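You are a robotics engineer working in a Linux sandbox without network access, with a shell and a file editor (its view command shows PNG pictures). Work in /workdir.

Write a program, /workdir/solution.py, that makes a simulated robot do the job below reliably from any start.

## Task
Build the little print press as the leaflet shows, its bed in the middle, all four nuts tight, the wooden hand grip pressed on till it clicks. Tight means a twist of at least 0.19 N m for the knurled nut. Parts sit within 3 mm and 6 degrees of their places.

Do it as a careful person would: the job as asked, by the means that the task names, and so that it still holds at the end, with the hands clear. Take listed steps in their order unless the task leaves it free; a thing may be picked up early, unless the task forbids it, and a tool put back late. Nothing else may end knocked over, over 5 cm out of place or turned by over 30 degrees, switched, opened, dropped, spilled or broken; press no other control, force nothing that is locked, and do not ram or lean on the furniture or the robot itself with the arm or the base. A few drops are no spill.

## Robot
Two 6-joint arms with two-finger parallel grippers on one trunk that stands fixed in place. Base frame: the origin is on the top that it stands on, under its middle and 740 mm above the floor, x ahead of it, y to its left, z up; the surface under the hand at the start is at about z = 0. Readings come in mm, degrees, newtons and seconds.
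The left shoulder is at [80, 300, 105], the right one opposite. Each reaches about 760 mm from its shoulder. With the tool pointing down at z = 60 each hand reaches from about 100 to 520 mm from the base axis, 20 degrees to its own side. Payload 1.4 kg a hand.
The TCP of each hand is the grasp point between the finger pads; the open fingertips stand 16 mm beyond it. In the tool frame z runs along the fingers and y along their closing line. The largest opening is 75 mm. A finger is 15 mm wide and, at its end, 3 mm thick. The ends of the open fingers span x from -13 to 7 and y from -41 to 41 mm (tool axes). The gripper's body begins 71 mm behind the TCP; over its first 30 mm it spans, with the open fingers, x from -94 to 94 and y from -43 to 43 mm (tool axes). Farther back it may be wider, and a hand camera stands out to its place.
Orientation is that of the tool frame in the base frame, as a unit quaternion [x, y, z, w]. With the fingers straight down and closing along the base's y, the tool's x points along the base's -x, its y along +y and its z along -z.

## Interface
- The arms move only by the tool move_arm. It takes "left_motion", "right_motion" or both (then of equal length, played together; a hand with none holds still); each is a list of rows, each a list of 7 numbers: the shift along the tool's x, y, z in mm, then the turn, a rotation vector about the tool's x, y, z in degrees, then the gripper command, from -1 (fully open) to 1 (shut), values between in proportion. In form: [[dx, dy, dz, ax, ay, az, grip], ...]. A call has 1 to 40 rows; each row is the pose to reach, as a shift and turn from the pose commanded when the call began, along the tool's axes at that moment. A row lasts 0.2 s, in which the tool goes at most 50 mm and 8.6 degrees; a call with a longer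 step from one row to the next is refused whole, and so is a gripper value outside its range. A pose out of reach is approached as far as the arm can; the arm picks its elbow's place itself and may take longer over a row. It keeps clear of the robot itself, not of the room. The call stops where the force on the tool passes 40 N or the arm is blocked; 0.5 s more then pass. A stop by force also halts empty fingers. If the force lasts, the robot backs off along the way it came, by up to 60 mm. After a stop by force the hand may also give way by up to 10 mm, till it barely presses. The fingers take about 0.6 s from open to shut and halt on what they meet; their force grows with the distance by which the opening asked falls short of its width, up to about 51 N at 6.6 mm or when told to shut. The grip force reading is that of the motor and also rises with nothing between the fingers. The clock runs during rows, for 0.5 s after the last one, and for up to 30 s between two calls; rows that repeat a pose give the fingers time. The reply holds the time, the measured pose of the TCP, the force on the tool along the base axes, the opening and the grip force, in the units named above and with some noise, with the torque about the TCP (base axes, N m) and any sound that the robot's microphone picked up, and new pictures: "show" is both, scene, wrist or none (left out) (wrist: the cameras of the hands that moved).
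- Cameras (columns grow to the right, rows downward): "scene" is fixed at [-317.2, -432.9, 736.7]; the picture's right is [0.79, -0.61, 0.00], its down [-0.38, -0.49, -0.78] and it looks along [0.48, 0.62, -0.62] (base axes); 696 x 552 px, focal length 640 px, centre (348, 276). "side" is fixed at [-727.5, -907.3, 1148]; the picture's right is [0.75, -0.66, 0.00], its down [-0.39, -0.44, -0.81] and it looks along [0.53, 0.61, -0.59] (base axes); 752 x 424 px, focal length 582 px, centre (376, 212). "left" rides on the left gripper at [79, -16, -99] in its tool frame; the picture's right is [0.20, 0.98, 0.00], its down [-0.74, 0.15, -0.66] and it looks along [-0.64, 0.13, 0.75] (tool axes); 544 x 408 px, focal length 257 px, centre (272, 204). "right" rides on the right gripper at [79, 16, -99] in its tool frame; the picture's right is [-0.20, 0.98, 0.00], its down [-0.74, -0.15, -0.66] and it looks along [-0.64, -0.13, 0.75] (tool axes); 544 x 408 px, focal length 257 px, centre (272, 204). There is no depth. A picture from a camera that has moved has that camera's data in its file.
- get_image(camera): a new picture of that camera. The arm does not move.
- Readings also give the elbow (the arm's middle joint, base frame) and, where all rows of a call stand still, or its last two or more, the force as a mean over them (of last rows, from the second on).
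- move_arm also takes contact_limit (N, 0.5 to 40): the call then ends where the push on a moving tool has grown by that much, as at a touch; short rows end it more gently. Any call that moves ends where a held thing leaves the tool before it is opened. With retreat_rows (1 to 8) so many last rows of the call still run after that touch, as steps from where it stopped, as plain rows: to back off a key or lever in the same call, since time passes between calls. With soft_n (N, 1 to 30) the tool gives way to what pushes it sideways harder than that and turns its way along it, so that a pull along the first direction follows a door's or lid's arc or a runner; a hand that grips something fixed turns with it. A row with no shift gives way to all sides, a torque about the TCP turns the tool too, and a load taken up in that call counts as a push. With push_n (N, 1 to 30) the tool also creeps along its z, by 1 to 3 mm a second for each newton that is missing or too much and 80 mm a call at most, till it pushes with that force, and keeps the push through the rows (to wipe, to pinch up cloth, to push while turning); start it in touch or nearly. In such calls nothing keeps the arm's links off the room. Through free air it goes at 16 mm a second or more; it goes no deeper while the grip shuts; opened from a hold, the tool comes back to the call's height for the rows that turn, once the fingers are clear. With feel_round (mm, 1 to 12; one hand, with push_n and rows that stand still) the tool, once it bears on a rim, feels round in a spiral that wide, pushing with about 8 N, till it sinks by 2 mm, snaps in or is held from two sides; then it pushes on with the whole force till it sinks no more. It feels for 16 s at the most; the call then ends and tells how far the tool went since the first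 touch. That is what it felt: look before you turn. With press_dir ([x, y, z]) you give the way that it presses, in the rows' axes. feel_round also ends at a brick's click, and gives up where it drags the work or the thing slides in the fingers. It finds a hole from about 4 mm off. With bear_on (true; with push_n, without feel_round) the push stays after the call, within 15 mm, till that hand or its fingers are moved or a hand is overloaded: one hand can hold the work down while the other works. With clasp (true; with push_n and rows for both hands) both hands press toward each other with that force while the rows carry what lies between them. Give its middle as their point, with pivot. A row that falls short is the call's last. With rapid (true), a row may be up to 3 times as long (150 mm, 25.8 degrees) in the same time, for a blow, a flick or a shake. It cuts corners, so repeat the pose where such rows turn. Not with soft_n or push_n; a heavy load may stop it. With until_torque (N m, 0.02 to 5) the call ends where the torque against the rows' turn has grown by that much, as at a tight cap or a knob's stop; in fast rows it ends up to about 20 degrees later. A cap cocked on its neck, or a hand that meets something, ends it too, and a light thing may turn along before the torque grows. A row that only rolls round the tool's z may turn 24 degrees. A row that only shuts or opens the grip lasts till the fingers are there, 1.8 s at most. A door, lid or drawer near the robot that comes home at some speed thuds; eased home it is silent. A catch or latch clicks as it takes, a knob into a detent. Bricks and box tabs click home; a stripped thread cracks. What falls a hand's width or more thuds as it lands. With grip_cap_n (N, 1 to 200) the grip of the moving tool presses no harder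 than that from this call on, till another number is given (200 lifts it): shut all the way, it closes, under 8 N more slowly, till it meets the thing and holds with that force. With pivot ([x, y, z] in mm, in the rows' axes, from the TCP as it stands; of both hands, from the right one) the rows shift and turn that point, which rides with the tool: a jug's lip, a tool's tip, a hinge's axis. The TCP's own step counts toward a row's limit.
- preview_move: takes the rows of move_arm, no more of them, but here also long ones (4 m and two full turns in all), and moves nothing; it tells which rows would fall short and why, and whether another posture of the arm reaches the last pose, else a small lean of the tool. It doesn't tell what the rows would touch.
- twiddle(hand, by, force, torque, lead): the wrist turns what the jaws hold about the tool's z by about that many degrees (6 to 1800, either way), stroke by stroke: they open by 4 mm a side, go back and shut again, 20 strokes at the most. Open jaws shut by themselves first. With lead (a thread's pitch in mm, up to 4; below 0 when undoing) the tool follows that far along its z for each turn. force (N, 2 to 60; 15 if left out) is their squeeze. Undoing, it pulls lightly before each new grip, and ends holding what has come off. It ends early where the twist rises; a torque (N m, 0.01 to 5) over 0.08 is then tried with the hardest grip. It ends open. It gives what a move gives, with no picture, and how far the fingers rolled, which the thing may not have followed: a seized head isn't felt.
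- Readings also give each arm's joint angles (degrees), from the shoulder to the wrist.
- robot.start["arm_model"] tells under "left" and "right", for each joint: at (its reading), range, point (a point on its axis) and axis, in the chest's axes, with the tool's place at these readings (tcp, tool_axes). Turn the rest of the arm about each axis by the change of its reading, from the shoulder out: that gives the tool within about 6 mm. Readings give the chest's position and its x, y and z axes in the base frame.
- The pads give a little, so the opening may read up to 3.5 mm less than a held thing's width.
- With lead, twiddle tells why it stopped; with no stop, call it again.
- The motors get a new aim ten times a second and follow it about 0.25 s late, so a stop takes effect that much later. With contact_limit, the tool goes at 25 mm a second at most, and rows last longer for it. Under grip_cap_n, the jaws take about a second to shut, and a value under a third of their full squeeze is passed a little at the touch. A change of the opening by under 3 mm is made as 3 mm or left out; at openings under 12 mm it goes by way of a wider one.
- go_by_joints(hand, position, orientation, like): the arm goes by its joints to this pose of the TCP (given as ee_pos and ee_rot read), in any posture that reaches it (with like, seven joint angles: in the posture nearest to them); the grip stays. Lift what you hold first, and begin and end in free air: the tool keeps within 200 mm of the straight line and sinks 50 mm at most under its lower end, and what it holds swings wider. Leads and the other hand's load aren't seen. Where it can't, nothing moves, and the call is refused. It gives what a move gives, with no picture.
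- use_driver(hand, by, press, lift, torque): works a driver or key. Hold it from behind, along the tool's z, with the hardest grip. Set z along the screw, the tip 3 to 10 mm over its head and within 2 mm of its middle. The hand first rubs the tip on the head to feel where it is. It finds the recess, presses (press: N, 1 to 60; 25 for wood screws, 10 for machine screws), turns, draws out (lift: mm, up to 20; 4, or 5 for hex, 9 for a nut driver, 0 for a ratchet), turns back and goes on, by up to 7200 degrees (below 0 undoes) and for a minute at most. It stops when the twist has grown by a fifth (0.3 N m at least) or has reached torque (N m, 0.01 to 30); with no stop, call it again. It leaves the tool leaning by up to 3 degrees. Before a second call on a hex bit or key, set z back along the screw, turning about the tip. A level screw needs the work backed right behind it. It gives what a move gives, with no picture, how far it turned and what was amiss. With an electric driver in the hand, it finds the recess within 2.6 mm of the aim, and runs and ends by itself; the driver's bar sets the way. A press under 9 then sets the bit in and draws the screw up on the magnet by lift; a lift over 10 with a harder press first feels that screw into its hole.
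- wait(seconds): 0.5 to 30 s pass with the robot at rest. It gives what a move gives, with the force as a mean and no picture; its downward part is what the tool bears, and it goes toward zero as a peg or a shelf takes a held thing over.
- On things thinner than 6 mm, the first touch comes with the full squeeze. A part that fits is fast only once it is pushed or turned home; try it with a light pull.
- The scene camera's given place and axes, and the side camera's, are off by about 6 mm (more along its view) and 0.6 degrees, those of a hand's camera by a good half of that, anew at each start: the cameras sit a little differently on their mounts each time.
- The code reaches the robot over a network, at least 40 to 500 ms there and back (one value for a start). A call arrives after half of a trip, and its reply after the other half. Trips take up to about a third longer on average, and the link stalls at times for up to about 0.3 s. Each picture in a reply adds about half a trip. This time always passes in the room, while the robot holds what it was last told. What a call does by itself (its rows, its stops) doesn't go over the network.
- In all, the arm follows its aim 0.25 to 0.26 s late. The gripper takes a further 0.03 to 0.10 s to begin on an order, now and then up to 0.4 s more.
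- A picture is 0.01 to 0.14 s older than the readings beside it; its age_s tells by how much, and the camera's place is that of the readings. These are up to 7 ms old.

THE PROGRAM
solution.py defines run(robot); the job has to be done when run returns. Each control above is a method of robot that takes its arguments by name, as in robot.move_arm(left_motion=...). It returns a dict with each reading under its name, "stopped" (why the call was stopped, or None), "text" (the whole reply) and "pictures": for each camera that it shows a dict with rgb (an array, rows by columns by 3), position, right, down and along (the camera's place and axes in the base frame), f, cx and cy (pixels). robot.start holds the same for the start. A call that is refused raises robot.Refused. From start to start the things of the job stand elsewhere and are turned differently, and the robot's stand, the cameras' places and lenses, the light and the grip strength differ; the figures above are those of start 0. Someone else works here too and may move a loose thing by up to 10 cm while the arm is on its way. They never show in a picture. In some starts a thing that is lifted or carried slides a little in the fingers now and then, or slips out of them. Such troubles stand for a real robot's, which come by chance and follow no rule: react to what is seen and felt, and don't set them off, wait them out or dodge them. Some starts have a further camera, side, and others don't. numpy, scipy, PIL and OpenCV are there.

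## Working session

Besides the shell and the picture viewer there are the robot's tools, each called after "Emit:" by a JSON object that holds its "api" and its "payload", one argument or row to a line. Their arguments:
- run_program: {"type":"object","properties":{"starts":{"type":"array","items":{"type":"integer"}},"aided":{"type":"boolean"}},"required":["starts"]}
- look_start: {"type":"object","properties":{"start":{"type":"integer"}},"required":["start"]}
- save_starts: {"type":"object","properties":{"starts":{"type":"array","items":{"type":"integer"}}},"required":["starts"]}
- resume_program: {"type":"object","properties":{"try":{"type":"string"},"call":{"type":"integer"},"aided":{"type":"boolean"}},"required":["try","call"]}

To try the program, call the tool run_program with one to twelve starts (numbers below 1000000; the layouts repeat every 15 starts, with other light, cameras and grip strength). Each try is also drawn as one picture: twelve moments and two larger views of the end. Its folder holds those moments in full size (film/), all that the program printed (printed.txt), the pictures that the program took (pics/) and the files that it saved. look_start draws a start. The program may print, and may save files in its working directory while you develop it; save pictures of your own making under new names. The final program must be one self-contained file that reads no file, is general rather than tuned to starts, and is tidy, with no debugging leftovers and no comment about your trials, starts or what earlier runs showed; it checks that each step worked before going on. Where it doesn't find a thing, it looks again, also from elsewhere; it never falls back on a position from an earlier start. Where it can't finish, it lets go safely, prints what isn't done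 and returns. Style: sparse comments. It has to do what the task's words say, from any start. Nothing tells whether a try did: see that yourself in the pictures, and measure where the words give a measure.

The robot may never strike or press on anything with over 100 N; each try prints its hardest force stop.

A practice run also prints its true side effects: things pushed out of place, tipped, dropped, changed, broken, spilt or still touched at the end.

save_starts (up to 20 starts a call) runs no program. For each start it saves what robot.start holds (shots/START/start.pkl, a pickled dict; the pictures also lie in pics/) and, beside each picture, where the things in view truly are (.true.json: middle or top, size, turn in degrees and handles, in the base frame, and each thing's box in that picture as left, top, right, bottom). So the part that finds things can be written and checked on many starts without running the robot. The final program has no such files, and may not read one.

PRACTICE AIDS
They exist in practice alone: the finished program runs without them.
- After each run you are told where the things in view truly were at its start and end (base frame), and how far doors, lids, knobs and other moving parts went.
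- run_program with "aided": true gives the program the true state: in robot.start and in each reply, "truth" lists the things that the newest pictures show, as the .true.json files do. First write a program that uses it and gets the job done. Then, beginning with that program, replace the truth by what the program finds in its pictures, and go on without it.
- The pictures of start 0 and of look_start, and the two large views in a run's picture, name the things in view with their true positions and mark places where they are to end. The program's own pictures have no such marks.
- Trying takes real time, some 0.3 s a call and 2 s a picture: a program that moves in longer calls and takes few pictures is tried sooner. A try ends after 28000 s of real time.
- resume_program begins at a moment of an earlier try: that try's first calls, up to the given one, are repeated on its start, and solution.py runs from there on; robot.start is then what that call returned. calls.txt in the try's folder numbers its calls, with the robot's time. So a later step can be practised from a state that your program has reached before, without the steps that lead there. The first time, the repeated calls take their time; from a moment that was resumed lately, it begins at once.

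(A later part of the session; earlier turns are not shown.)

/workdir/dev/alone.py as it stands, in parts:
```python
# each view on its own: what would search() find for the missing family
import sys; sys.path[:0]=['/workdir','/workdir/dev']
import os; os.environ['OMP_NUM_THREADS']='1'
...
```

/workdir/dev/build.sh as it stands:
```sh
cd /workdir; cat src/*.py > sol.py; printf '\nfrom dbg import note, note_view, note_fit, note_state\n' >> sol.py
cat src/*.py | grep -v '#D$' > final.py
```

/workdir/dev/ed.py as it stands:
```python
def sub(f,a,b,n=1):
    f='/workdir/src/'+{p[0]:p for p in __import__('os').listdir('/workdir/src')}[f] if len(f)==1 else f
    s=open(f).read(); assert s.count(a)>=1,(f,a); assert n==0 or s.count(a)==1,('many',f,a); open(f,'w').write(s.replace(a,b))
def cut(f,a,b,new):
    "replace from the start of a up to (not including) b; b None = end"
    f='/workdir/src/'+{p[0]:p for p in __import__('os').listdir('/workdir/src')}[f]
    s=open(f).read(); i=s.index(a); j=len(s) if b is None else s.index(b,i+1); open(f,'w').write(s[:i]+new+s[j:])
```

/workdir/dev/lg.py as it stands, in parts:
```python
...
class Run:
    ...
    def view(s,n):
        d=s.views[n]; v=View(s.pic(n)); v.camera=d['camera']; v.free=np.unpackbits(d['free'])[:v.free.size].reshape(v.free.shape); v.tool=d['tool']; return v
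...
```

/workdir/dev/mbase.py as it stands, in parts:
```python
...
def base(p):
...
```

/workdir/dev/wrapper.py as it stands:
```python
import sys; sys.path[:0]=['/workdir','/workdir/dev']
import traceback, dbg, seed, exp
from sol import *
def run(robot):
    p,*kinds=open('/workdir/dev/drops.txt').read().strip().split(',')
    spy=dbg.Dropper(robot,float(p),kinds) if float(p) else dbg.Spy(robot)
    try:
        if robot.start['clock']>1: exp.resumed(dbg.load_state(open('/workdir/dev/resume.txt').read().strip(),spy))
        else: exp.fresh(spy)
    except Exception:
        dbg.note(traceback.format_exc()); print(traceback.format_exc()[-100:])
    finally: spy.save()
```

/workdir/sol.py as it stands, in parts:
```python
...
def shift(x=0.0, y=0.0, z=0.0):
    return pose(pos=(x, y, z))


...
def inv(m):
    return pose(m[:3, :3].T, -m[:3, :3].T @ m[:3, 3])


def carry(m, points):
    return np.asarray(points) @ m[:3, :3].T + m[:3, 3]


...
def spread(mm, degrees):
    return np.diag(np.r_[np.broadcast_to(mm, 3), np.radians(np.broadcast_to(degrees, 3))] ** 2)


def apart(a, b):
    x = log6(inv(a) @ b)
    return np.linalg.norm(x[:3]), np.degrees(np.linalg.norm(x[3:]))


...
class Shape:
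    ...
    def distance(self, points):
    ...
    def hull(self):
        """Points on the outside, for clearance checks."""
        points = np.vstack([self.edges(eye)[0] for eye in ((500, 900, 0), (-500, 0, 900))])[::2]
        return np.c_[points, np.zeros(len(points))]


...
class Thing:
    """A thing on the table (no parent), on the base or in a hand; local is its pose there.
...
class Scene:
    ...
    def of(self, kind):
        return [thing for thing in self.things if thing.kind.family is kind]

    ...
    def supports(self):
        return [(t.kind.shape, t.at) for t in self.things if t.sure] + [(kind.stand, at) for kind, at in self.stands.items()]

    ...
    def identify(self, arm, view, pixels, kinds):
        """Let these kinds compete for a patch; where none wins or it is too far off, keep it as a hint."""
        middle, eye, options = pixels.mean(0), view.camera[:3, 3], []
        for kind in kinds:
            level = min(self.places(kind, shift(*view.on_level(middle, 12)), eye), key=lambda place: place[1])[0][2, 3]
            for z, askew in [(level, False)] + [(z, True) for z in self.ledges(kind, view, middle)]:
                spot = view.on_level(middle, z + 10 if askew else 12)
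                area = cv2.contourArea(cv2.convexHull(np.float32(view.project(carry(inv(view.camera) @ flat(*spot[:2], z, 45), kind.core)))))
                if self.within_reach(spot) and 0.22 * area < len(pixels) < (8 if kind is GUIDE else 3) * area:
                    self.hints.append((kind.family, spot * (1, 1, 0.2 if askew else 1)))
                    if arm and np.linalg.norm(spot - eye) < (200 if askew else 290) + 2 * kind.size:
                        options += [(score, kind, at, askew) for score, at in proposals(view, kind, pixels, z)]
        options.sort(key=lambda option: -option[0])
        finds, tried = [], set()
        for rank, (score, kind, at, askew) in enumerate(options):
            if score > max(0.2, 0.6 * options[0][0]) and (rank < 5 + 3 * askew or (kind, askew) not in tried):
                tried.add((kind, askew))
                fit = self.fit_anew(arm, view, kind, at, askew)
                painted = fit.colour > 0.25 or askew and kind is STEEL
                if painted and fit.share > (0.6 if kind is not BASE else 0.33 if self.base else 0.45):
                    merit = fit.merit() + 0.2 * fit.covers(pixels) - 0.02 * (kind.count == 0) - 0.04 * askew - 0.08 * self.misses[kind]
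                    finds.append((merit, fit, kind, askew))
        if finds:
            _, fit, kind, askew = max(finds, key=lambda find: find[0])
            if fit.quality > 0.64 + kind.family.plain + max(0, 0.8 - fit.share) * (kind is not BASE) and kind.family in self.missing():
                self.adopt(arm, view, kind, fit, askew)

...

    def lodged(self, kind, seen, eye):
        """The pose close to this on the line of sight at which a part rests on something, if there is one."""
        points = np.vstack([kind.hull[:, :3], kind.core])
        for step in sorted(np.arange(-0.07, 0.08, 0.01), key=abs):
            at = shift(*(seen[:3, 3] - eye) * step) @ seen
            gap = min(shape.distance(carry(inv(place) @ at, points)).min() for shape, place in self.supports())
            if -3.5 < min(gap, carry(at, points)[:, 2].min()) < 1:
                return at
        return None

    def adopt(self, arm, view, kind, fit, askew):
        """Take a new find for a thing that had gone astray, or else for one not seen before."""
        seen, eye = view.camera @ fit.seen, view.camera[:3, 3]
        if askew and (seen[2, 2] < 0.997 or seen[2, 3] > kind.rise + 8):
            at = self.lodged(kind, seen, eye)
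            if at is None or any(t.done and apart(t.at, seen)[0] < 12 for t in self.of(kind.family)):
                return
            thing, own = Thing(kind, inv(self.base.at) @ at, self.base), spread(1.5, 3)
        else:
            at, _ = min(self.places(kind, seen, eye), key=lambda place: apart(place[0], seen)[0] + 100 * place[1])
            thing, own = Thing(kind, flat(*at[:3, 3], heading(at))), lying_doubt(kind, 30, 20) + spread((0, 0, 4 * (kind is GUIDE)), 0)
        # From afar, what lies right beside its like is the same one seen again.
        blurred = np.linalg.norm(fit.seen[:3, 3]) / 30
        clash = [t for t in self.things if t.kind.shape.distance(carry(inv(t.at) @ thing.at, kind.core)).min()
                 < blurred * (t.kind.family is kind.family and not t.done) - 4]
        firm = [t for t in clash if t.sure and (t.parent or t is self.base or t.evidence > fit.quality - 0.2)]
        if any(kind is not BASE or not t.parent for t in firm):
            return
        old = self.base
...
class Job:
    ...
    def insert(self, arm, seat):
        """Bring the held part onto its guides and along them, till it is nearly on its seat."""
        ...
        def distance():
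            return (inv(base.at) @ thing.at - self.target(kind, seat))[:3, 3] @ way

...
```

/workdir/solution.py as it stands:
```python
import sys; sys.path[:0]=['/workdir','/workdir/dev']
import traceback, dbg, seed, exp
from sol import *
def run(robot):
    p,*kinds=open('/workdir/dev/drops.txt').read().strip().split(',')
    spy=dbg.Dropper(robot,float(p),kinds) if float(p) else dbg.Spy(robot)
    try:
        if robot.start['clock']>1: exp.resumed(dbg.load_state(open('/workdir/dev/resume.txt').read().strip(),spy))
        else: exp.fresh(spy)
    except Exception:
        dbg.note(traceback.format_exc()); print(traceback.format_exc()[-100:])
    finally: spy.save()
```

```bash
cd /workdir; cat > /tmp/e3.py <<'EOF'
import sys; sys.path.insert(0,'/workdir/dev')
from ed import *
cut('f','    def lodged(','        else:\n            at, _ = min(','''    def lodged(self, kind, view, fit):
        """The pose close to a fit, on the line of sight, at which a part rests on something, if there is one."""
        seen, points = view.camera @ fit.seen, np.vstack([kind.hull[:, :3], kind.core])
        for step in sorted(np.arange(-0.07, 0.08, 0.01), key=abs):
            at = shift(*(seen - view.camera)[:3, 3] * step) @ seen
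            gap = min(shape.distance(carry(inv(place) @ at, points)).min() for shape, place in self.supports())
            if -3.5 < gap < 1 and carry(at, points)[:, 2].min() > -2.5:
                return at
        return None

    def adopt(self, arm, view, kind, fit, askew):
        """Take a new find for a thing that had gone astray, or else for one not seen before."""
        seen, eye = view.camera @ fit.seen, view.camera[:3, 3]
        if askew:
            if any(t.done and apart(t.at, seen)[0] < 12 for t in self.of(kind.family)):
                return
            thing, own = Thing(kind, inv(self.base.at) @ self.lodged(kind, view, fit), self.base), spread(1.5, 3)
''')
sub('f','''                if painted and fit.share > (0.6''','''                borne = not askew or self.lodged(kind, view, fit) is not None
                if painted and borne and fit.share > (0.6''')
EOF
python /tmp/e3.py; sh dev/build.sh; (python dev/alone.py 041_start150 SHORT 38 51 &  python dev/alone.py 041_start150 SHORT 95 112 > /tmp/o2; wait; cat /tmp/o2) | sed 's/np.float64//g'
```

```text
view 38 2.4s []
view 39 1.0s [(2, [310.0, 120.0, -0.0], -123, [-0.0, 0.0, 1.0], (0.98), False)]
view 40 2.2s [(2, [304.0, 119.0, -0.0], -32, [-0.01, -0.0, 1.0], (0.73), False)]
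view 41 1.0s [(2, [309.0, 118.0, -0.0], -122, [0.0, -0.0, 1.0], (0.9), False)]
view 42 3.1s [(2, [309.0, 118.0, -0.0], -122, [0.0, 0.0, 1.0], (0.88), False)]
view 43 2.9s [(2, [309.0, 118.0, -0.0], -122, [0.0, 0.0, 1.0], (0.86), False)]
view 44 1.0s []
view 45 0.9s [(3, [371.0, 201.0, -0.0], 93, [0.0, 0.0, 1.0], (0.97), False)]
view 46 0.9s [(3, [371.0, 201.0, 0.0], 93, [-0.0, 0.01, 1.0], (0.98), False)]
view 47 1.0s []
view 48 4.0s [(3, [278.0, 268.0, 9.0], 65, [-0.24, 0.05, 0.97], (1.0), True)]
view 49 3.0s [(3, [276.0, 268.0, 10.0], 65, [-0.24, 0.1, 0.97], (0.92), True)]
view 50 3.8s [(3, [275.0, 270.0, 8.0], 64, [-0.23, 0.15, 0.96], (0.79), True)]
view 51 3.8s [(3, [277.0, 269.0, 8.0], 65, [-0.23, 0.09, 0.97], (0.87), True)]
view 95 3.5s [(0, [186.0, 67.0, 7.0], -9, [0.12, 0.36, 0.92], (0.88), True)]
view 96 2.6s [(3, [181.0, 60.0, -0.0], 173, [-0.0, -0.0, 1.0], (0.76), False)]
view 97 3.5s [(0, [185.0, 66.0, 8.0], 171, [-0.12, -0.35, 0.93], (0.96), True)]
view 98 2.8s [(0, [187.0, 65.0, 8.0], -8, [0.12, 0.35, 0.93], (0.82), True)]
view 99 2.9s [(0, [185.0, 65.0, 9.0], 171, [-0.12, -0.36, 0.92], (0.89), True)]
view 100 2.3s [(0, [185.0, 63.0, 9.0], 172, [-0.13, -0.22, 0.97], (0.95), True)]
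view 101 0.4s []
view 102 2.2s [(0, [184.0, 59.0, 4.0], 173, [-0.12, 0.01, 0.99], (0.99), True)]
view 103 2.0s [(0, [183.0, 59.0, 5.0], 173, [-0.09, 0.01, 1.0], (0.98), True)]
view 104 2.8s [(0, [185.0, 60.0, 4.0], 173, [-0.09, -0.0, 1.0], (0.89), True)]
view 105 2.2s [(0, [185.0, 60.0, 4.0], 173, [-0.09, -0.0, 1.0], (0.92), True)]
view 106 2.6s [(0, [185.0, 58.0, 5.0], 173, [-0.08, -0.01, 1.0], (0.97), True)]
view 107 2.7s [(0, [185.0, 59.0, 4.0], -7, [0.09, 0.01, 1.0], (0.97), True)]
view 108 2.8s [(0, [184.0, 59.0, 5.0], 173, [-0.08, -0.01, 1.0], (0.98), True)]
view 109 2.8s [(0, [185.0, 58.0, 5.0], 174, [-0.08, 0.0, 1.0], (0.96), True)]
view 110 2.4s [(0, [187.0, 60.0, 4.0], 173, [-0.09, 0.01, 1.0], (0.89), True)]
view 111 2.5s [(0, [186.0, 61.0, 4.0], 173, [-0.08, 0.0, 1.0], (0.87), True)]
view 112 6.7s [(0, [184.0, 55.0, 2.0], -5, [0.04, -0.13, 0.99], (0.85), True)]
```

```bash
cd /workdir; for r in runs/02[5-9]_* runs/03[0-46-9]_* runs/04*; do [ -f $r/out.txt ] || continue; n=$(grep -c "TROUBLE.*slipped" $r/out.txt); [ $n -gt 0 ] && echo -n "$(basename $r):$n "; done; echo; python dev/lint.py final.py | head; cat dev/drops.txt; cmp solution.py dev/wrapper.py && echo wrapper; timeout 500 python dev/fake.py 3 2>&1 | tail -5
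```

```text
026_start49:1 029_start49:1 030_start61:1 034_start80:1 038_start110:1 038_start113:2 039_start120:4 039_start123:1 039_start125:3 039_start133:3 041_start144:1 041_start146:1 041_start150:2 
unused y in prism
unused box in cages
unused drum in cages
unused yaw in genexpr
unused way in ways_down
unused paint in cues
unused inward in weigh_colour
unused back in jacobian
unused masses in gravity_load
unused side in finger_outline
0
wrapper
3 15s shorL 2.0/15 | shorL 2.6/40 | whitR 0.1/15 | whitR 2.6/22 | steeR 0.7/22 | bedL 4.9/-20 | linoL 2.5/15 | tallL 0.1/15 | tallL 0.9/30 | sides1 | brasR 1.1/22 | yokeL 1.8/15 | yokeL 5.2/-20 | nutL 0.0/8 | nutL 0.1/15 | nutR 0.1/15 | nutR 0.4/22 | handR 2.3/-10
```

Emit:
{"api": "run_program", "payload": {
  "starts": [49,61,80,110,113,120,123,125,133,144,146,150],
  "aided": true
}}

```text
start 49: the program ran to its end; ended at 1583 s after 1062 calls; force stops 0; side effects: none; picture: runs/042_start49/film.png
truly, at the start (base frame, mm): press base middle [300.0, 113.0, 55.0], turned -89.0 degrees; short bearing block middle [166.0, 216.0, 11.0], turned 22.0 degrees; short bearing block middle [406.0, 293.0, 11.0], turned 176.0 degrees; tall bearing block middle [82.0, 515.0, 19.0], turned 112.0 degrees; tall bearing block middle [205.0, 463.0, 19.0], turned 173.0 degrees; yoke middle [186.0, 361.0, 10.0], turned 66.0 degrees; yoke middle [445.0, 436.0, 10.0], turned -173.0 degrees; plain steel roller middle [225.0, -65.0, 22.0], turned 90.0 degrees; brass drive roller middle [285.0, -75.0, 22.0], turned 90.0 degrees; white guide roller middle [326.0, -79.0, 11.0], turned -50.0 degrees; white guide roller middle [366.0, -59.0, 11.0], turned 4.0 degrees; press bed middle [376.0, 458.0, 17.0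], turned 1.0 degrees; lino block middle [243.0, 261.0, 4.0], turned 99.0 degrees; knurled nut middle [157.0, 81.0, 8.0], turned -75.0 degrees; knurled nut middle [500.0, -274.0, 8.0], turned -81.0 degrees; knurled nut middle [72.0, -50.0, 8.0], turned 65.0 degrees
truly, at the end (base frame, mm): press base middle [300.0, 113.0, 55.0], turned -89.0 degrees; short bearing block middle [300.0, 61.0, 25.0], turned -89.0 degrees; short bearing block middle [299.0, 165.0, 25.0], turned 90.0 degrees; tall bearing block middle [300.0, 61.0, 55.0], turned 91.0 degrees; tall bearing block middle [300.0, 165.0, 55.0], turned 90.0 degrees; yoke middle [300.0, 165.0, 85.0], turned 90.0 degrees; yoke middle [301.0, 61.0, 85.0], turned 91.0 degrees; plain steel roller middle [300.0, 113.0, 31.0], turned -88.0 degrees; brass drive roller middle [300.0, 105.0, 70.0], turned 89.0 degrees; white guide roller middle [365.0, 113.0, 38.0], turned 0.0 degrees; white guide roller middle [236.0, 113.0, 38.0], turned 1.0 degrees; press bed middle [301.0, 112.0, 48.0], turned -89.0 degrees; lino block middle [302.0, 112.0, 53.0], turned 91.0 degrees; knurled nut middle [272.0, 164.0, 102.0], turned -137.0 degrees; knurled nut middle [329.0, 61.0, 102.0], turned -80.0 degrees; knurled nut middle [328.0, 165.0, 102.0], turned 104.0 degrees
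Trouble: the short bearing block has slipped.
The press is built.

start 61: the program ran to its end; ended at 1865 s after 1095 calls; force stops 0; side effects: none; picture: runs/042_start61/film.png
truly, at the start (base frame, mm): press base middle [199.0, -79.0, 55.0], turned -83.0 degrees; short bearing block middle [357.0, -84.0, 11.0], turned 68.0 degrees; short bearing block middle [280.0, 62.0, 11.0], turned -63.0 degrees; tall bearing block middle [-32.0, 271.0, 19.0], turned -145.0 degrees; tall bearing block middle [390.0, 223.0, 19.0], turned -30.0 degrees; yoke middle [161.0, 64.0, 10.0], turned -41.0 degrees; yoke middle [241.0, 437.0, 10.0], turned -58.0 degrees; plain steel roller middle [175.0, -265.0, 22.0], turned 90.0 degrees; brass drive roller middle [235.0, -275.0, 22.0], turned 90.0 degrees; white guide roller middle [274.0, -252.0, 11.0], turned -171.0 degrees; white guide roller middle [315.0, -249.0, 11.0], turned 167.0 degrees; press bed middle [315.0, 268.0, 17.0], turned -3.0 degrees; lino block middle [342.0, 134.0, 4.0], turned 63.0 degrees; knurled nut middle [367.0, -532.0, 8.0], turned -56.0 degrees; knurled nut middle [36.0, -423.0, 8.0], turned -10.0 degrees; knurled nut middle [433.0, -429.0, 8.0], turned -107.0 degrees
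truly, at the end (base frame, mm): press base middle [198.0, -79.0, 55.0], turned -83.0 degrees; short bearing block middle [204.0, -132.0, 25.0], turned 96.0 degrees; short bearing block middle [192.0, -28.0, 25.0], turned -83.0 degrees; tall bearing block middle [204.0, -131.0, 55.0], turned -83.0 degrees; tall bearing block middle [193.0, -27.0, 55.0], turned -84.0 degrees; yoke middle [204.0, -132.0, 85.0], turned -83.0 degrees; yoke middle [193.0, -27.0, 85.0], turned -84.0 degrees; plain steel roller middle [198.0, -79.0, 31.0], turned -85.0 degrees; brass drive roller middle [200.0, -87.0, 70.0], turned 102.0 degrees; white guide roller middle [134.0, -87.0, 38.0], turned 7.0 degrees; white guide roller middle [263.0, -72.0, 38.0], turned -173.0 degrees; press bed middle [199.0, -79.0, 48.0], turned -83.0 degrees; lino block middle [199.0, -79.0, 53.0], turned 97.0 degrees; knurled nut middle [220.0, -24.0, 102.0], turned 7.0 degrees; knurled nut middle [177.0, -134.0, 102.0], turned -107.0 degrees; knurled nut middle [165.0, -31.0, 102.0], turned -63.0 degrees
The press is built.

start 80: the program ran to its end; ended at 2820 s after 1450 calls; force stops 0; side effects: none; picture: runs/042_start80/film.png
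truly, at the start (base frame, mm): press base middle [295.0, 100.0, 55.0], turned -90.0 degrees; short bearing block middle [385.0, -18.0, 11.0], turned 68.0 degrees; short bearing block middle [95.0, 426.0, 11.0], turned -103.0 degrees; tall bearing block middle [228.0, 282.0, 19.0], turned -84.0 degrees; tall bearing block middle [239.0, 397.0, 19.0], turned 98.0 degrees; yoke middle [275.0, 235.0, 10.0], turned -96.0 degrees; yoke middle [166.0, 526.0, 10.0], turned 59.0 degrees; plain steel roller middle [225.0, -115.0, 22.0], turned 90.0 degrees; brass drive roller middle [285.0, -125.0, 22.0], turned 90.0 degrees; white guide roller middle [323.0, -110.0, 11.0], turned 96.0 degrees; white guide roller middle [363.0, -112.0, 11.0], turned -175.0 degrees; press bed middle [370.0, 410.0, 17.0], turned 0.0 degrees; lino block middle [359.0, 262.0, 4.0], turned 176.0 degrees; knurled nut middle [321.0, -261.0, 8.0], turned 162.0 degrees; knurled nut middle [474.0, -99.0, 8.0], turned -21.0 degrees; knurled nut middle [179.0, -348.0, 8.0], turned -96.0 degrees
truly, at the end (base frame, mm): press base middle [295.0, 100.0, 55.0], turned -90.0 degrees; short bearing block middle [296.0, 48.0, 25.0], turned 90.0 degrees; short bearing block middle [296.0, 153.0, 25.0], turned -90.0 degrees; tall bearing block middle [295.0, 48.0, 55.0], turned -90.0 degrees; tall bearing block middle [296.0, 152.0, 55.0], turned 90.0 degrees; yoke middle [294.0, 48.0, 85.0], turned -90.0 degrees; yoke middle [296.0, 152.0, 85.0], turned -90.0 degrees; plain steel roller middle [296.0, 100.0, 31.0], turned 34.0 degrees; brass drive roller middle [295.0, 92.0, 70.0], turned 57.0 degrees; white guide roller middle [360.0, 100.0, 39.0], turned 0.0 degrees; white guide roller middle [230.0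, 101.0, 39.0], turned 0.0 degrees; press bed middle [294.0, 101.0, 48.0], turned -90.0 degrees; lino block middle [294.0, 100.0, 53.0], turned 90.0 degrees; knurled nut middle [267.0, 48.0, 102.0], turned -161.0 degrees; knurled nut middle [323.0, 48.0, 102.0], turned 36.0 degrees; knurled nut middle [323.0, 152.0, 102.0], turned 3.0 degrees
Trouble: the short bearing block has slipped.
Trouble: the short bearing block has slipped.
Trouble: the fingers met something on the way to the short bearing block.
Trouble: the fingers missed the short bearing block.
Trouble: the short bearing block has slipped.
Trouble: the short bearing block has slipped.
Trouble: the short bearing block has slipped.
The press is built.

start 110: the program ran to its end; ended at 1035 s after 515 calls; force stops 0; side effects: none; picture: runs/042_start110/film.png
truly, at the start (base frame, mm): press base middle [295.0, 100.0, 55.0], turned -90.0 degrees; short bearing block middle [385.0, -18.0, 11.0], turned 68.0 degrees; short bearing block middle [95.0, 426.0, 11.0], turned -103.0 degrees; tall bearing block middle [228.0, 282.0, 19.0], turned -84.0 degrees; tall bearing block middle [239.0, 397.0, 19.0], turned 98.0 degrees; yoke middle [275.0, 235.0, 10.0], turned -96.0 degrees; yoke middle [166.0, 526.0, 10.0], turned 59.0 degrees; plain steel roller middle [225.0, -115.0, 22.0], turned 90.0 degrees; brass drive roller middle [285.0, -125.0, 22.0], turned 90.0 degrees; white guide roller middle [323.0, -110.0, 11.0], turned 96.0 degrees; white guide roller middle [363.0, -112.0, 11.0], turned -175.0 degrees; press bed middle [370.0, 410.0, 17.0], turned 0.0 degrees; lino block middle [359.0, 262.0, 4.0], turned 176.0 degrees; knurled nut middle [321.0, -261.0, 8.0], turned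 162.0 degrees; knurled nut middle [474.0, -99.0, 8.0], turned -21.0 degrees; knurled nut middle [179.0, -348.0, 8.0], turned -96.0 degrees
truly, at the end (base frame, mm): press base middle [295.0, 100.0, 55.0], turned -90.0 degrees; short bearing block middle [295.0, 153.0, 25.0], turned 90.0 degrees; short bearing block middle [295.0, 48.0, 25.0], turned -90.0 degrees; tall bearing block middle [228.0, 282.0, 19.0], turned -84.0 degrees; tall bearing block middle [239.0, 397.0, 19.0], turned 98.0 degrees; yoke middle [275.0, 235.0, 10.0], turned -96.0 degrees; yoke middle [166.0, 526.0, 10.0], turned 59.0 degrees; plain steel roller middle [295.0, 101.0, 31.0], turned -90.0 degrees; brass drive roller middle [285.0, -125.0, 22.0], turned 90.0 degrees; white guide roller middle [360.0, 100.0, 38.0], turned -90.0 degrees; white guide roller middle [230.0, 100.0, 38.0], turned 86.0 degrees; press bed middle [414.0, 387.0, 8.0], turned 0.0 degrees; lino block middle [359.0, 262.0, 4.0], turned 176.0 degrees; knurled nut middle [321.0, -261.0, 8.0], turned 162.0 degrees; knurled nut middle [474.0, -99.0, 8.0], turned -21.0 degrees; knurled nut middle [179.0, -348.0, 8.0], turned -96.0 degrees
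Trouble: the bed has slipped.
Trouble: the fingers met something on the way to the bed.
Trouble: the fingers met something on the way to the bed.
Trouble: the fingers met something on the way to the bed.
Trouble: the fingers met something on the way to the bed.
Trouble: the fingers met something on the way to the bed.
Trouble: the fingers met something on the way to the bed.
Trouble: the fingers met something on the way to the bed.
Trouble: the fingers met something on the way to the bed.
Not done: bed, lino block, tall bearing block, brass roller, yoke, nut, hand grip, bed in the middle

start 113: the program ran to its end; ended at 2163 s after 1116 calls; force stops 0; side effects: none; picture: runs/042_start113/film.png
truly, at the start (base frame, mm): press base middle [288.0, -18.0, 55.0], turned -91.0 degrees; short bearing block middle [389.0, 142.0, 11.0], turned -110.0 degrees; short bearing block middle [432.0, -27.0, 11.0], turned 158.0 degrees; tall bearing block middle [266.0, 195.0, 19.0], turned -134.0 degrees; tall bearing block middle [175.0, 435.0, 19.0], turned 19.0 degrees; yoke middle [231.0, 284.0, 10.0], turned 68.0 degrees; yoke middle [380.0, 446.0, 10.0], turned -98.0 degrees; plain steel roller middle [225.0, -215.0, 22.0], turned 90.0 degrees; brass drive roller middle [285.0, -225.0, 22.0], turned 90.0 degrees; white guide roller middle [360.0, -200.0, 11.0], turned 10.0 degrees; white guide roller middle [390.0, -215.0, 21.0], turned 90.0 degrees; press bed middle [370.0, 310.0, 17.0], turned 0.0 degrees; lino block middle [247.0, 91.0, 4.0], turned -87.0 degrees; knurled nut middle [412.0, -102.0, 8.0], turned 157.0 degrees; knurled nut middle [444.0, -275.0, 8.0], turned 138.0 degrees; knurled nut middle [148.0, -348.0, 8.0], turned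 -171.0 degrees
truly, at the end (base frame, mm): press base middle [288.0, -18.0, 55.0], turned -91.0 degrees; short bearing block middle [289.0, 34.0, 25.0], turned -91.0 degrees; short bearing block middle [287.0, -70.0, 25.0], turned 89.0 degrees; tall bearing block middle [289.0, 34.0, 55.0], turned -91.0 degrees; tall bearing block middle [287.0, -71.0, 55.0], turned -91.0 degrees; yoke middle [288.0, -71.0, 85.0], turned -91.0 degrees; yoke middle [290.0, 34.0, 85.0], turned -92.0 degrees; plain steel roller middle [287.0, -19.0, 31.0], turned 129.0 degrees; brass drive roller middle [287.0, -27.0, 70.0], turned 123.0 degrees; white guide roller middle [353.0, -19.0, 38.0], turned 179.0 degrees; white guide roller middle [223.0, -17.0, 38.0], turned -1.0 degrees; press bed middle [289.0, -18.0, 48.0], turned 88.0 degrees; lino block middle [288.0, -18.0, 53.0], turned -92.0 degrees; knurled nut middle [315.0, -71.0, 102.0], turned 132.0 degrees; knurled nut middle [259.0, -70.0, 102.0], turned -165.0 degrees; knurled nut middle [317.0, 33.0, 102.0], turned 46.0 degrees
Trouble: the bed has slipped.
Trouble: the yoke has slipped.
The press is built.

start 120: the program ran to its end; ended at 1893 s after 1257 calls; force stops 0; side effects: none; picture: runs/042_start120/film.png
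truly, at the start (base frame, mm): press base middle [228.0, 177.0, 55.0], turned -38.0 degrees; short bearing block middle [472.0, 516.0, 11.0], turned -27.0 degrees; short bearing block middle [438.0, 357.0, 11.0], turned 109.0 degrees; tall bearing block middle [223.0, 540.0, 19.0], turned 27.0 degrees; tall bearing block middle [268.0, 354.0, 19.0], turned 97.0 degrees; yoke middle [313.0, 669.0, 10.0], turned -159.0 degrees; yoke middle [255.0, 443.0, 10.0], turned -19.0 degrees; plain steel roller middle [225.0, -15.0, 22.0], turned 90.0 degrees; brass drive roller middle [285.0, -25.0, 22.0], turned 90.0 degrees; white guide roller middle [358.0, 1.0, 11.0], turned 54.0 degrees; white guide roller middle [390.0, -15.0, 21.0], turned 90.0 degrees; press bed middle [370.0, 510.0, 17.0], turned 0.0 degrees; lino block middle [106.0, 473.0, 4.0], turned -6.0 degrees; knurled nut middle [600.0, -161.0, 8.0], turned -23.0 degrees; knurled nut middle [143.0, -82.0, 8.0], turned 162.0 degrees; knurled nut middle [461.0, -111.0, 8.0], turned -164.0 degrees
truly, at the end (base frame, mm): press base middle [228.0, 177.0, 55.0], turned -38.0 degrees; short bearing block middle [187.0, 209.0, 25.0], turned 142.0 degrees; short bearing block middle [270.0, 145.0, 25.0], turned -38.0 degrees; tall bearing block middle [188.0, 209.0, 55.0], turned 142.0 degrees; tall bearing block middle [270.0, 145.0, 55.0], turned -38.0 degrees; yoke middle [187.0, 208.0, 85.0], turned -38.0 degrees; yoke middle [270.0, 145.0, 85.0], turned 142.0 degrees; plain steel roller middle [230.0, 177.0, 31.0], turned -133.0 degrees; brass drive roller middle [235.0, 171.0, 70.0], turned -150.0 degrees; white guide roller middle [268.0, 228.0, 38.0], turned -128.0 degrees; white guide roller middle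 [189.0, 126.0, 38.0], turned -128.0 degrees; press bed middle [228.0, 177.0, 48.0], turned 142.0 degrees; lino block middle [228.0, 177.0, 53.0], turned 143.0 degrees; knurled nut middle [286.0, 168.0, 102.0], turned 29.0 degrees; knurled nut middle [204.0, 231.0, 102.0], turned 35.0 degrees; knurled nut middle [170.0, 187.0, 102.0], turned -112.0 degrees
Trouble: the nut has slipped.
Trouble: the nut is not where it was.
The press is built.

start 123: the program ran to its end; ended at 1550 s after 1037 calls; force stops 0; side effects: none; picture: runs/042_start123/film.png
truly, at the start (base frame, mm): press base middle [330.0, 34.0, 55.0], turned -3.0 degrees; short bearing block middle [178.0, 31.0, 11.0], turned -22.0 degrees; short bearing block middle [465.0, 311.0, 11.0], turned -144.0 degrees; tall bearing block middle [272.0, 474.0, 19.0], turned 133.0 degrees; tall bearing block middle [455.0, 40.0, 19.0], turned -180.0 degrees; yoke middle [172.0, 271.0, 10.0], turned 127.0 degrees; plain steel roller middle [225.0, -215.0, 22.0], turned 90.0 degrees; brass drive roller middle [285.0, -225.0, 22.0], turned 90.0 degrees; white guide roller middle [361.0, -203.0, 11.0], turned 42.0 degrees; white guide roller middle [390.0, -215.0, 21.0], turned 90.0 degrees; press bed middle [370.0, 310.0, 17.0], turned 0.0 degrees; lino block middle [143.0, 128.0, 4.0], turned 167.0 degrees; knurled nut middle [443.0, -386.0, 8.0], turned 100.0 degrees; knurled nut middle [387.0, -328.0, 8.0], turned -69.0 degrees; knurled nut middle [168.0, -147.0, 8.0], turned 129.0 degrees; knurled nut middle [168.0, -43.0, 8.0], turned -147.0 degrees
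truly, at the end (base frame, mm): press base middle [330.0, 34.0, 55.0], turned -3.0 degrees; short bearing block middle [278.0, 37.0, 25.0], turned -3.0 degrees; short bearing block middle [382.0, 31.0, 25.0], turned 176.0 degrees; tall bearing block middle [277.0, 37.0, 55.0], turned -3.0 degrees; tall bearing block middle [382.0, 31.0, 55.0], turned 176.0 degrees; yoke middle [382.0, 31.0, 85.0], turned -4.0 degrees; yoke middle [278.0, 37.0, 85.0], turned -3.0 degrees; plain steel roller middle [331.0, 34.0, 31.0], turned 179.0 degrees; brass drive roller middle [321.0, 35.0, 70.0], turned 88.0 degrees; white guide roller middle [334.0, 99.0, 38.0], turned 87.0 degrees; white guide roller middle [327.0, -31.0, 38.0], turned 88.0 degrees; press bed middle [330.0, 33.0, 48.0], turned 177.0 degrees; lino block middle [331.0, 34.0, 53.0], turned 177.0 degrees; knurled nut middle [277.0, 9.0, 102.0], turned -9.0 degrees; knurled nut middle [380.0, 4.0, 102.0], turned -149.0 degrees; knurled nut middle [383.0, 60.0, 102.0], turned 150.0 degrees
The press is built.

start 125: the program ran to its end; ended at 1687 s after 1085 calls; force stops 0; side effects: none; picture: runs/042_start125/film.png
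truly, at the start (base frame, mm): press base middle [295.0, 100.0, 55.0], turned -90.0 degrees; short bearing block middle [385.0, -18.0, 11.0], turned 68.0 degrees; short bearing block middle [95.0, 426.0, 11.0], turned -103.0 degrees; tall bearing block middle [228.0, 282.0, 19.0], turned -84.0 degrees; tall bearing block middle [239.0, 397.0, 19.0], turned 98.0 degrees; yoke middle [275.0, 235.0, 10.0], turned -96.0 degrees; yoke middle [166.0, 526.0, 10.0], turned 59.0 degrees; plain steel roller middle [225.0, -115.0, 22.0], turned 90.0 degrees; brass drive roller middle [285.0, -125.0, 22.0], turned 90.0 degrees; white guide roller middle [323.0, -110.0, 11.0], turned 96.0 degrees; white guide roller middle [363.0, -112.0, 11.0], turned -175.0 degrees; press bed middle [370.0, 410.0, 17.0], turned 0.0 degrees; lino block middle [359.0, 262.0, 4.0], turned 176.0 degrees; knurled nut middle [321.0, -261.0, 8.0], turned 162.0 degrees; knurled nut middle [474.0, -99.0, 8.0], turned -21.0 degrees; knurled nut middle [179.0, -348.0, 8.0], turned -96.0 degrees
truly, at the end (base frame, mm): press base middle [295.0, 100.0, 55.0], turned -90.0 degrees; short bearing block middle [295.0, 153.0, 25.0], turned 90.0 degrees; short bearing block middle [295.0, 48.0, 25.0], turned 90.0 degrees; tall bearing block middle [295.0, 48.0, 55.0], turned -90.0 degrees; tall bearing block middle [295.0, 152.0, 55.0], turned 90.0 degrees; yoke middle [296.0, 48.0, 85.0], turned -90.0 degrees; yoke middle [296.0, 152.0, 85.0], turned -91.0 degrees; plain steel roller middle [294.0, 101.0, 31.0], turned -158.0 degrees; brass drive roller middle [295.0, 91.0, 70.0], turned 129.0 degrees; white guide roller middle [230.0, 100.0, 38.0], turned 0.0 degrees; white guide roller middle [361.0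, 100.0, 38.0], turned 180.0 degrees; press bed middle [296.0, 100.0, 48.0], turned -90.0 degrees; lino block middle [296.0, 100.0, 53.0], turned 90.0 degrees; knurled nut middle [267.0, 48.0, 102.0], turned -137.0 degrees; knurled nut middle [267.0, 152.0, 102.0], turned 17.0 degrees; knurled nut middle [323.0, 152.0, 102.0], turned 43.0 degrees
The press is built.

start 133: the program ran to its end; ended at 2211 s after 1170 calls; force stops 0; side effects: none; picture: runs/042_start133/film.png
truly, at the start (base frame, mm): press base middle [339.0, 238.0, 55.0], turned -178.0 degrees; short bearing block middle [191.0, 533.0, 11.0], turned -95.0 degrees; short bearing block middle [170.0, 465.0, 11.0], turned -129.0 degrees; tall bearing block middle [288.0, 667.0, 19.0], turned 152.0 degrees; tall bearing block middle [251.0, 433.0, 19.0], turned 145.0 degrees; yoke middle [536.0, 490.0, 10.0], turned -136.0 degrees; yoke middle [291.0, 526.0, 10.0], turned 151.0 degrees; plain steel roller middle [225.0, -15.0, 22.0], turned 90.0 degrees; brass drive roller middle [285.0, -25.0, 22.0], turned 90.0 degrees; white guide roller middle [340.0, -15.0, 21.0], turned 90.0 degrees; white guide roller middle [404.0, 5.0, 11.0], turned -100.0 degrees; press bed middle [370.0, 516.0, 17.0], turned -3.0 degrees; lino block middle [155.0, 245.0, 4.0], turned -3.0 degrees; knurled nut middle [522.0, -204.0, 8.0], turned -59.0 degrees; knurled nut middle [315.0, -155.0, 8.0], turned 3.0 degrees; knurled nut middle [385.0, -134.0, 8.0], turned -58.0 degrees
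truly, at the end (base frame, mm): press base middle [339.0, 238.0, 55.0], turned -178.0 degrees; short bearing block middle [391.0, 239.0, 25.0], turned -178.0 degrees; short bearing block middle [286.0, 236.0, 25.0], turned 1.0 degrees; tall bearing block middle [391.0, 240.0, 55.0], turned 2.0 degrees; tall bearing block middle [287.0, 236.0, 55.0], turned 2.0 degrees; yoke middle [390.0, 239.0, 85.0], turned -179.0 degrees; yoke middle [286.0, 236.0, 85.0], turned 2.0 degrees; plain steel roller middle [340.0, 238.0, 31.0], turned -171.0 degrees; brass drive roller middle [330.0, 238.0, 70.0], turned 87.0 degrees; white guide roller middle [336.0, 303.0, 38.0], turned -88.0 degrees; white guide roller middle [341.0, 173.0, 38.0], turned -88.0 degrees; press bed middle [338.0, 238.0, 48.0], turned -178.0 degrees; lino block middle [338.0, 237.0, 53.0], turned -178.0 degrees; knurled nut middle [286.0, 265.0, 102.0], turned 9.0 degrees; knurled nut middle [391.0, 212.0, 102.0], turned 32.0 degrees; knurled nut middle [287.0, 209.0, 102.0], turned -52.0 degrees
Trouble: the white guide roller has slipped.
Trouble: the nut is not where it was.
Trouble: the nut cannot be made out in the hand.
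The press is built.

start 144: the program ran to its end; ended at 2041 s after 1185 calls; force stops 0; side effects: none; picture: runs/042_start144/film.png
truly, at the start (base frame, mm): press base middle [305.0, 26.0, 55.0], turned 54.0 degrees; short bearing block middle [60.0, 125.0, 11.0], turned -13.0 degrees; short bearing block middle [467.0, 450.0, 11.0], turned -105.0 degrees; tall bearing block middle [276.0, 359.0, 19.0], turned -57.0 degrees; tall bearing block middle [186.0, 377.0, 19.0], turned 23.0 degrees; yoke middle [99.0, -60.0, 10.0], turned 151.0 degrees; yoke middle [258.0, 288.0, 10.0], turned 94.0 degrees; plain steel roller middle [225.0, -215.0, 22.0], turned 90.0 degrees; brass drive roller middle [285.0, -225.0, 22.0], turned 90.0 degrees; white guide roller middle [352.0, -225.0, 11.0], turned 29.0 degrees; white guide roller middle [390.0, -215.0, 21.0], turned 90.0 degrees; press bed middle [370.0, 310.0, 17.0], turned 0.0 degrees; lino block middle [127.0, 144.0, 4.0], turned 21.0 degrees; knurled nut middle [456.0, -234.0, 8.0], turned -122.0 degrees; knurled nut middle [460.0, -98.0, 8.0], turned -153.0 degrees; knurled nut middle [160.0, -432.0, 8.0], turned -122.0 degrees
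truly, at the end (base frame, mm): press base middle [305.0, 26.0, 55.0], turned 54.0 degrees; short bearing block middle [274.0, -17.0, 25.0], turned 54.0 degrees; short bearing block middle [336.0, 68.0, 25.0], turned -126.0 degrees; tall bearing block middle [335.0, 68.0, 55.0], turned -126.0 degrees; tall bearing block middle [274.0, -17.0, 55.0], turned -126.0 degrees; yoke middle [335.0, 69.0, 85.0], turned -126.0 degrees; yoke middle [274.0, -16.0, 85.0], turned 54.0 degrees; plain steel roller middle [304.0, 25.0, 31.0], turned 17.0 degrees; brass drive roller middle [300.0, 19.0, 70.0], turned 49.0 degrees; white guide roller middle [358.0, -12.0, 38.0], turned 144.0 degrees; white guide roller middle [252.0, 64.0, 39.0], turned -36.0 degrees; press bed middle [305.0, 26.0, 48.0], turned 54.0 degrees; lino block middle [305.0, 26.0, 53.0], turned 54.0 degrees; knurled nut middle [297.0, -33.0, 102.0], turned -99.0 degrees; knurled nut middle [358.0, 52.0, 102.0], turned -132.0 degrees; knurled nut middle [252.0, 0.0, 102.0], turned 150.0 degrees
Trouble: the tall bearing block has slipped.
Trouble: the tall bearing block has slipped.
The press is built.

start 146: the program ran to its end; ended at 1650 s after 1053 calls; force stops 0; side effects: none; picture: runs/042_start146/film.png
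truly, at the start (base frame, mm): press base middle [287.0, 86.0, 55.0], turned 93.0 degrees; short bearing block middle [81.0, 112.0, 11.0], turned 121.0 degrees; short bearing block middle [154.0, 248.0, 11.0], turned 0.0 degrees; tall bearing block middle [292.0, 581.0, 19.0], turned -21.0 degrees; tall bearing block middle [205.0, 448.0, 19.0], turned 26.0 degrees; yoke middle [208.0, 218.0, 10.0], turned -34.0 degrees; yoke middle [119.0, 453.0, 10.0], turned -130.0 degrees; plain steel roller middle [175.0, -115.0, 22.0], turned 90.0 degrees; brass drive roller middle [235.0, -125.0, 22.0], turned 90.0 degrees; white guide roller middle [272.0, -124.0, 11.0], turned -5.0 degrees; white guide roller middle [308.0, -136.0, 11.0], turned 141.0 degrees; press bed middle [320.0, 410.0, 17.0], turned 0.0 degrees; lino block middle [313.0, 237.0, 4.0], turned -17.0 degrees; knurled nut middle [93.0, -134.0, 8.0], turned -50.0 degrees; knurled nut middle [433.0, -242.0, 8.0], turned -113.0 degrees; knurled nut middle [405.0, -155.0, 8.0], turned -163.0 degrees
truly, at the end (base frame, mm): press base middle [287.0, 87.0, 55.0], turned 93.0 degrees; short bearing block middle [285.0, 139.0, 25.0], turned -87.0 degrees; short bearing block middle [290.0, 34.0, 25.0], turned -87.0 degrees; tall bearing block middle [290.0, 34.0, 55.0], turned -87.0 degrees; tall bearing block middle [285.0, 138.0, 55.0], turned -87.0 degrees; yoke middle [289.0, 34.0, 85.0], turned -88.0 degrees; yoke middle [285.0, 138.0, 85.0], turned 92.0 degrees; plain steel roller middle [288.0, 85.0, 31.0], turned -137.0 degrees; brass drive roller middle [288.0, 78.0, 70.0], turned 178.0 degrees; white guide roller middle [222.0, 84.0, 38.0], turned 3.0 degrees; white guide roller middle [351.0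, 90.0, 39.0], turned 3.0 degrees; press bed middle [287.0, 87.0, 48.0], turned -87.0 degrees; lino block middle [286.0, 86.0, 53.0], turned 93.0 degrees; knurled nut middle [257.0, 137.0, 102.0], turned -68.0 degrees; knurled nut middle [313.0, 140.0, 102.0], turned -91.0 degrees; knurled nut middle [317.0, 36.0, 102.0], turned -141.0 degrees
The press is built.

start 150: the program ran to its end; ended at 2236 s after 1164 calls; force stops 0; side effects: none; picture: runs/042_start150/film.png
truly, at the start (base frame, mm): press base middle [228.0, 177.0, 55.0], turned -38.0 degrees; short bearing block middle [472.0, 516.0, 11.0], turned -27.0 degrees; short bearing block middle [438.0, 357.0, 11.0], turned 109.0 degrees; tall bearing block middle [223.0, 540.0, 19.0], turned 27.0 degrees; tall bearing block middle [268.0, 354.0, 19.0], turned 97.0 degrees; yoke middle [313.0, 669.0, 10.0], turned -159.0 degrees; yoke middle [255.0, 443.0, 10.0], turned -19.0 degrees; plain steel roller middle [225.0, -15.0, 22.0], turned 90.0 degrees; brass drive roller middle [285.0, -25.0, 22.0], turned 90.0 degrees; white guide roller middle [358.0, 1.0, 11.0], turned 54.0 degrees; white guide roller middle [390.0, -15.0, 21.0], turned 90.0 degrees; press bed middle [370.0, 510.0, 17.0], turned 0.0 degrees; lino block middle [106.0, 473.0, 4.0], turned -6.0 degrees; knurled nut middle [600.0, -161.0, 8.0], turned -23.0 degrees; knurled nut middle [143.0, -82.0, 8.0], turned 162.0 degrees; knurled nut middle [461.0, -111.0, 8.0], turned -164.0 degrees
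truly, at the end (base frame, mm): press base middle [228.0, 177.0, 55.0], turned -38.0 degrees; short bearing block middle [187.0, 209.0, 25.0], turned 143.0 degrees; short bearing block middle [270.0, 145.0, 25.0], turned -38.0 degrees; tall bearing block middle [187.0, 209.0, 55.0], turned -37.0 degrees; tall bearing block middle [270.0, 144.0, 55.0], turned -38.0 degrees; yoke middle [188.0, 209.0, 85.0], turned -38.0 degrees; yoke middle [270.0, 144.0, 85.0], turned 142.0 degrees; plain steel roller middle [228.0, 176.0, 31.0], turned 52.0 degrees; brass drive roller middle [235.0, 171.0, 70.0], turned -128.0 degrees; white guide roller middle [189.0, 126.0, 38.0], turned 0.0 degrees; white guide roller middle [267.0, 229.0, 38.0], turned -6.0 degrees; press bed middle [227.0, 177.0, 48.0], turned 142.0 degrees; lino block middle [227.0, 177.0, 53.0], turned 143.0 degrees; knurled nut middle [204.0, 231.0, 102.0], turned 30.0 degrees; knurled nut middle [286.0, 168.0, 102.0], turned 32.0 degrees; knurled nut middle [170.0, 187.0, 102.0], turned -111.0 degrees
The press is built.
```

```bash
cd /workdir; cp -r src src_042; grep -nE "TROUBLE" runs/042_start110/out.txt | head -3; awk -F'[][ ]' '$2>=300 && $2<=420' runs/042_start110/out.txt | grep -E "TROUBLE|PLAN|found|GRIP|view|stop|bed|lead" | cut -c1-190 | head -90
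```

```text
446:[401 730] TROUBLE the bed has slipped
475:[423 780] TROUBLE the fingers met something on the way to the bed
486:[435 814] TROUBLE the fingers met something on the way to the bed
[302 562] view 54 right tcp [234.57  95.95  52.53] gap 10.60 q [ 66.  27.  -3.  45.   8. -26.]
[307 571] view 55 right tcp [236.34  96.47 145.19] gap 74.90 q [ 66.  27. -23.  65.   8. -26.]
[307 571] PLAN white guide roller left cost 1.90 from [ 323.98 -110.28   10.74] to [363.25  98.07  37.52] grip [-3.75  0.   14.14] 22.00 True 0 0
[313 584] view 56 left tcp [318.57 -78.88  90.13] gap 74.90 q [-55.  33. -20.  59. -10.  29.]
[318 592] view 57 left tcp [322.88 -96.96  54.9 ] gap 25.90 q [-55.  38. -20.  53. -10.  29.]
[322 599] GRIP white guide roller gap 10.60 off [-0.34 -0.44  0.85]
[327 606] view 58 left tcp [363.   100.89 144.91] gap 10.60 q [-30.  14.  -7.  71. -19.  59.]
[330 612] view 59 left tcp [363.72 102.34  76.73] gap 10.60 q [-30.  15.   7.  57. -18.  59.]
[338 624]   stop left stopped in row 4 (left hand): the force on the tool changed by as much as was asked; the commanded pose now lies on the row's line, as far along as the tool got [-2.2  
[340 625] view 60 left tcp [363.06 101.16  52.92] gap 10.60 q [-31.  17.  11.  52. -18.  59.]
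[345 634] view 61 left tcp [365.2  100.96 145.48] gap 74.60 q [-31.  15.  -8.  72. -18.  58.]
[345 634] PLAN steel roller left cost 0.40 from [ 225.28 -114.81   21.97] to [297.94  98.7   31.01] grip [-3.75  0.    9.64] 22.00 True 0 0
[349 640] view 62 left tcp [224.64 -83.84  94.8 ] gap 74.60 q [-66.  23.  -6.  54.  -8.  24.]
[354 647] view 63 left tcp [ 226.41 -100.91   59.39] gap 39.60 q [-66.  26.  -3.  46.  -8.  23.]
[356 652] GRIP steel roller gap 25.20 off [0.04 0.28 0.7 ]
[361 660] view 64 left tcp [295.53 103.58 152.02] gap 25.20 q [-37.   2.   6.  70. -17.  52.]
[365 667] view 65 left tcp [300.44 102.27  62.04] gap 25.20 q [-36.   5.  24.  50. -17.  53.]
[369 674]   stop left stopped in row 4 (left hand): the force on the tool changed by as much as was asked; the commanded pose now lies on the row's line, as far along as the tool got [ 1.   
[372 677] view 66 left tcp [297.17 104.68  59.89] gap 25.20 q [-36.   4.  25.  50. -17.  53.]
[380 688] view 67 left tcp [297.53 102.37  40.02] gap 25.20 q [-36.   5.  28.  44. -17.  53.]
[385 698] view 68 left tcp [300.77  98.45 150.25] gap 74.90 q [-37.   2.   7.  68. -18.  53.]
[385 698] PLAN bed left cost 4.17 from [372.38 407.49  12.78] to [297.94  98.6   44.03] grip [-48.43   0.    14.58] 40.00 True 0 0
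[390 714] view 69 left tcp [369.82 311.72  78.73] gap 74.90 q [ -11.   13.   13.   73.   39. -102.]
[390 714]    measure bed q 0.87 c 0.94 s 1.00 [371.8 407.6  11.5] yaw 89.6 far 240
[390 714]    learn bed d [ 0.17  0.63 -1.48] [ 0.81 -0.03  0.01] strain 1.9
[395 720] view 70 left tcp [373.95 338.88  50.11] gap 69.80 q [ -6.  14.  19.  63.  40. -96.]
[395 720]    measure bed q 0.86 c 0.97 s 1.00 [373.8 408.   12.1] yaw 89.8 far 205
[395 720]    learn bed d [ 1.31  0.79 -0.94] [0.2  0.01 0.2 ] strain 0.6
[398 725] GRIP bed gap 55.40 off [-0.64 -0.43  0.4 ]
[401 730]   stop left stopped in row 5 (left hand): the held thing left the tool; the commanded pose is now the measured one [0.3 0.1 0.6] []
[401 730] TROUBLE the bed has slipped
[408 739] view 71 left tcp [414.54 348.25 198.63] gap 74.90 q [ 16.   9. -10.  71.  -7. -37.]
[408 739]    measure bed q 0.43 c 0.89 s 0.79 [413.2 375.1  16.4] yaw 89.4 far 288
[408 739]    anew* bed q 0.89 c 1.00 s 0.83 [414.8 384.2   2.6] yaw 89.5 far 304
[408 739]    anew bed q 0.79 c 0.98 s 0.85 [416.8 386.2  -2.8] yaw 89.7 far 310
[408 739]    anew bed q 0.86 c 0.99 s 0.88 [416.2 386.   -0.9] yaw 89.6 far 308
[408 739]    anew* bed q 0.86 c 1.00 s 0.87 [414.9 384.6   2.6] yaw 89.5 far 304
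[408 739]    learn bed d [ 2.05 -2.27 -5.25] [-0.  0. -0.] strain 5.5
[408 739]    lead -4.40 9.17
[408 739] found bed [414.37 382.78   5.22] -90.61 tumbled [-0.01 -0.15  0.99]
[408 739] PLAN bed left cost 8.80 from [414.37 382.78   5.22] to [298.04  98.47  43.85] grip [-51.75   0.    19.64] 22.00 True 1 0
[412 754] view 72 left tcp [411.77 311.62  69.8 ] gap 74.90 q [ -2.  17.   6.  66.  23. -90.]
[412 754]    anew* bed q 0.83 c 0.97 s 1.00 [416.6 383.4   1.9] yaw 89.6 far 225
[412 754]    anew bed q 0.80 c 0.97 s 1.00 [416.7 383.3   2. ] yaw 89.5 far 225
[412 754]    anew* bed q 0.80 c 0.97 s 1.00 [416.7 383.3   2. ] yaw 89.5 far 225
[412 754]    anew bed q 0.81 c 0.97 s 1.00 [416.8 383.2   2. ] yaw 89.5 far 225
[412 754]    learn bed d [ 5.51 -0.41 -3.89] [-0.  0.  0.] strain 7.5
[412 754]    lead -1.67 6.66
[412 754] found bed [417.07 380.62   3.58] -90.71 tumbled [-0.   -0.15  0.99]
[412 754] PLAN bed left cost 9.69 from [417.07 380.62   3.58] to [298.04  99.14  43.64] grip [42.  0. 18.] 0.00 True 1 0
[416 769] view 73 left tcp [415.88 424.62  68.53] gap 74.90 q [ 25.  27.  -6.  68.   1. -63.]
[416 769]    measure bed q 0.87 c 0.97 s 0.73 [415.7 382.9   2. ] yaw -90.6 far 170
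[416 769]    learn bed d [-2.27 -1.14 -1.76] [-0.41 -0.05  0.12] strain 0.5
[416 769]    lead 6.83 7.84
```

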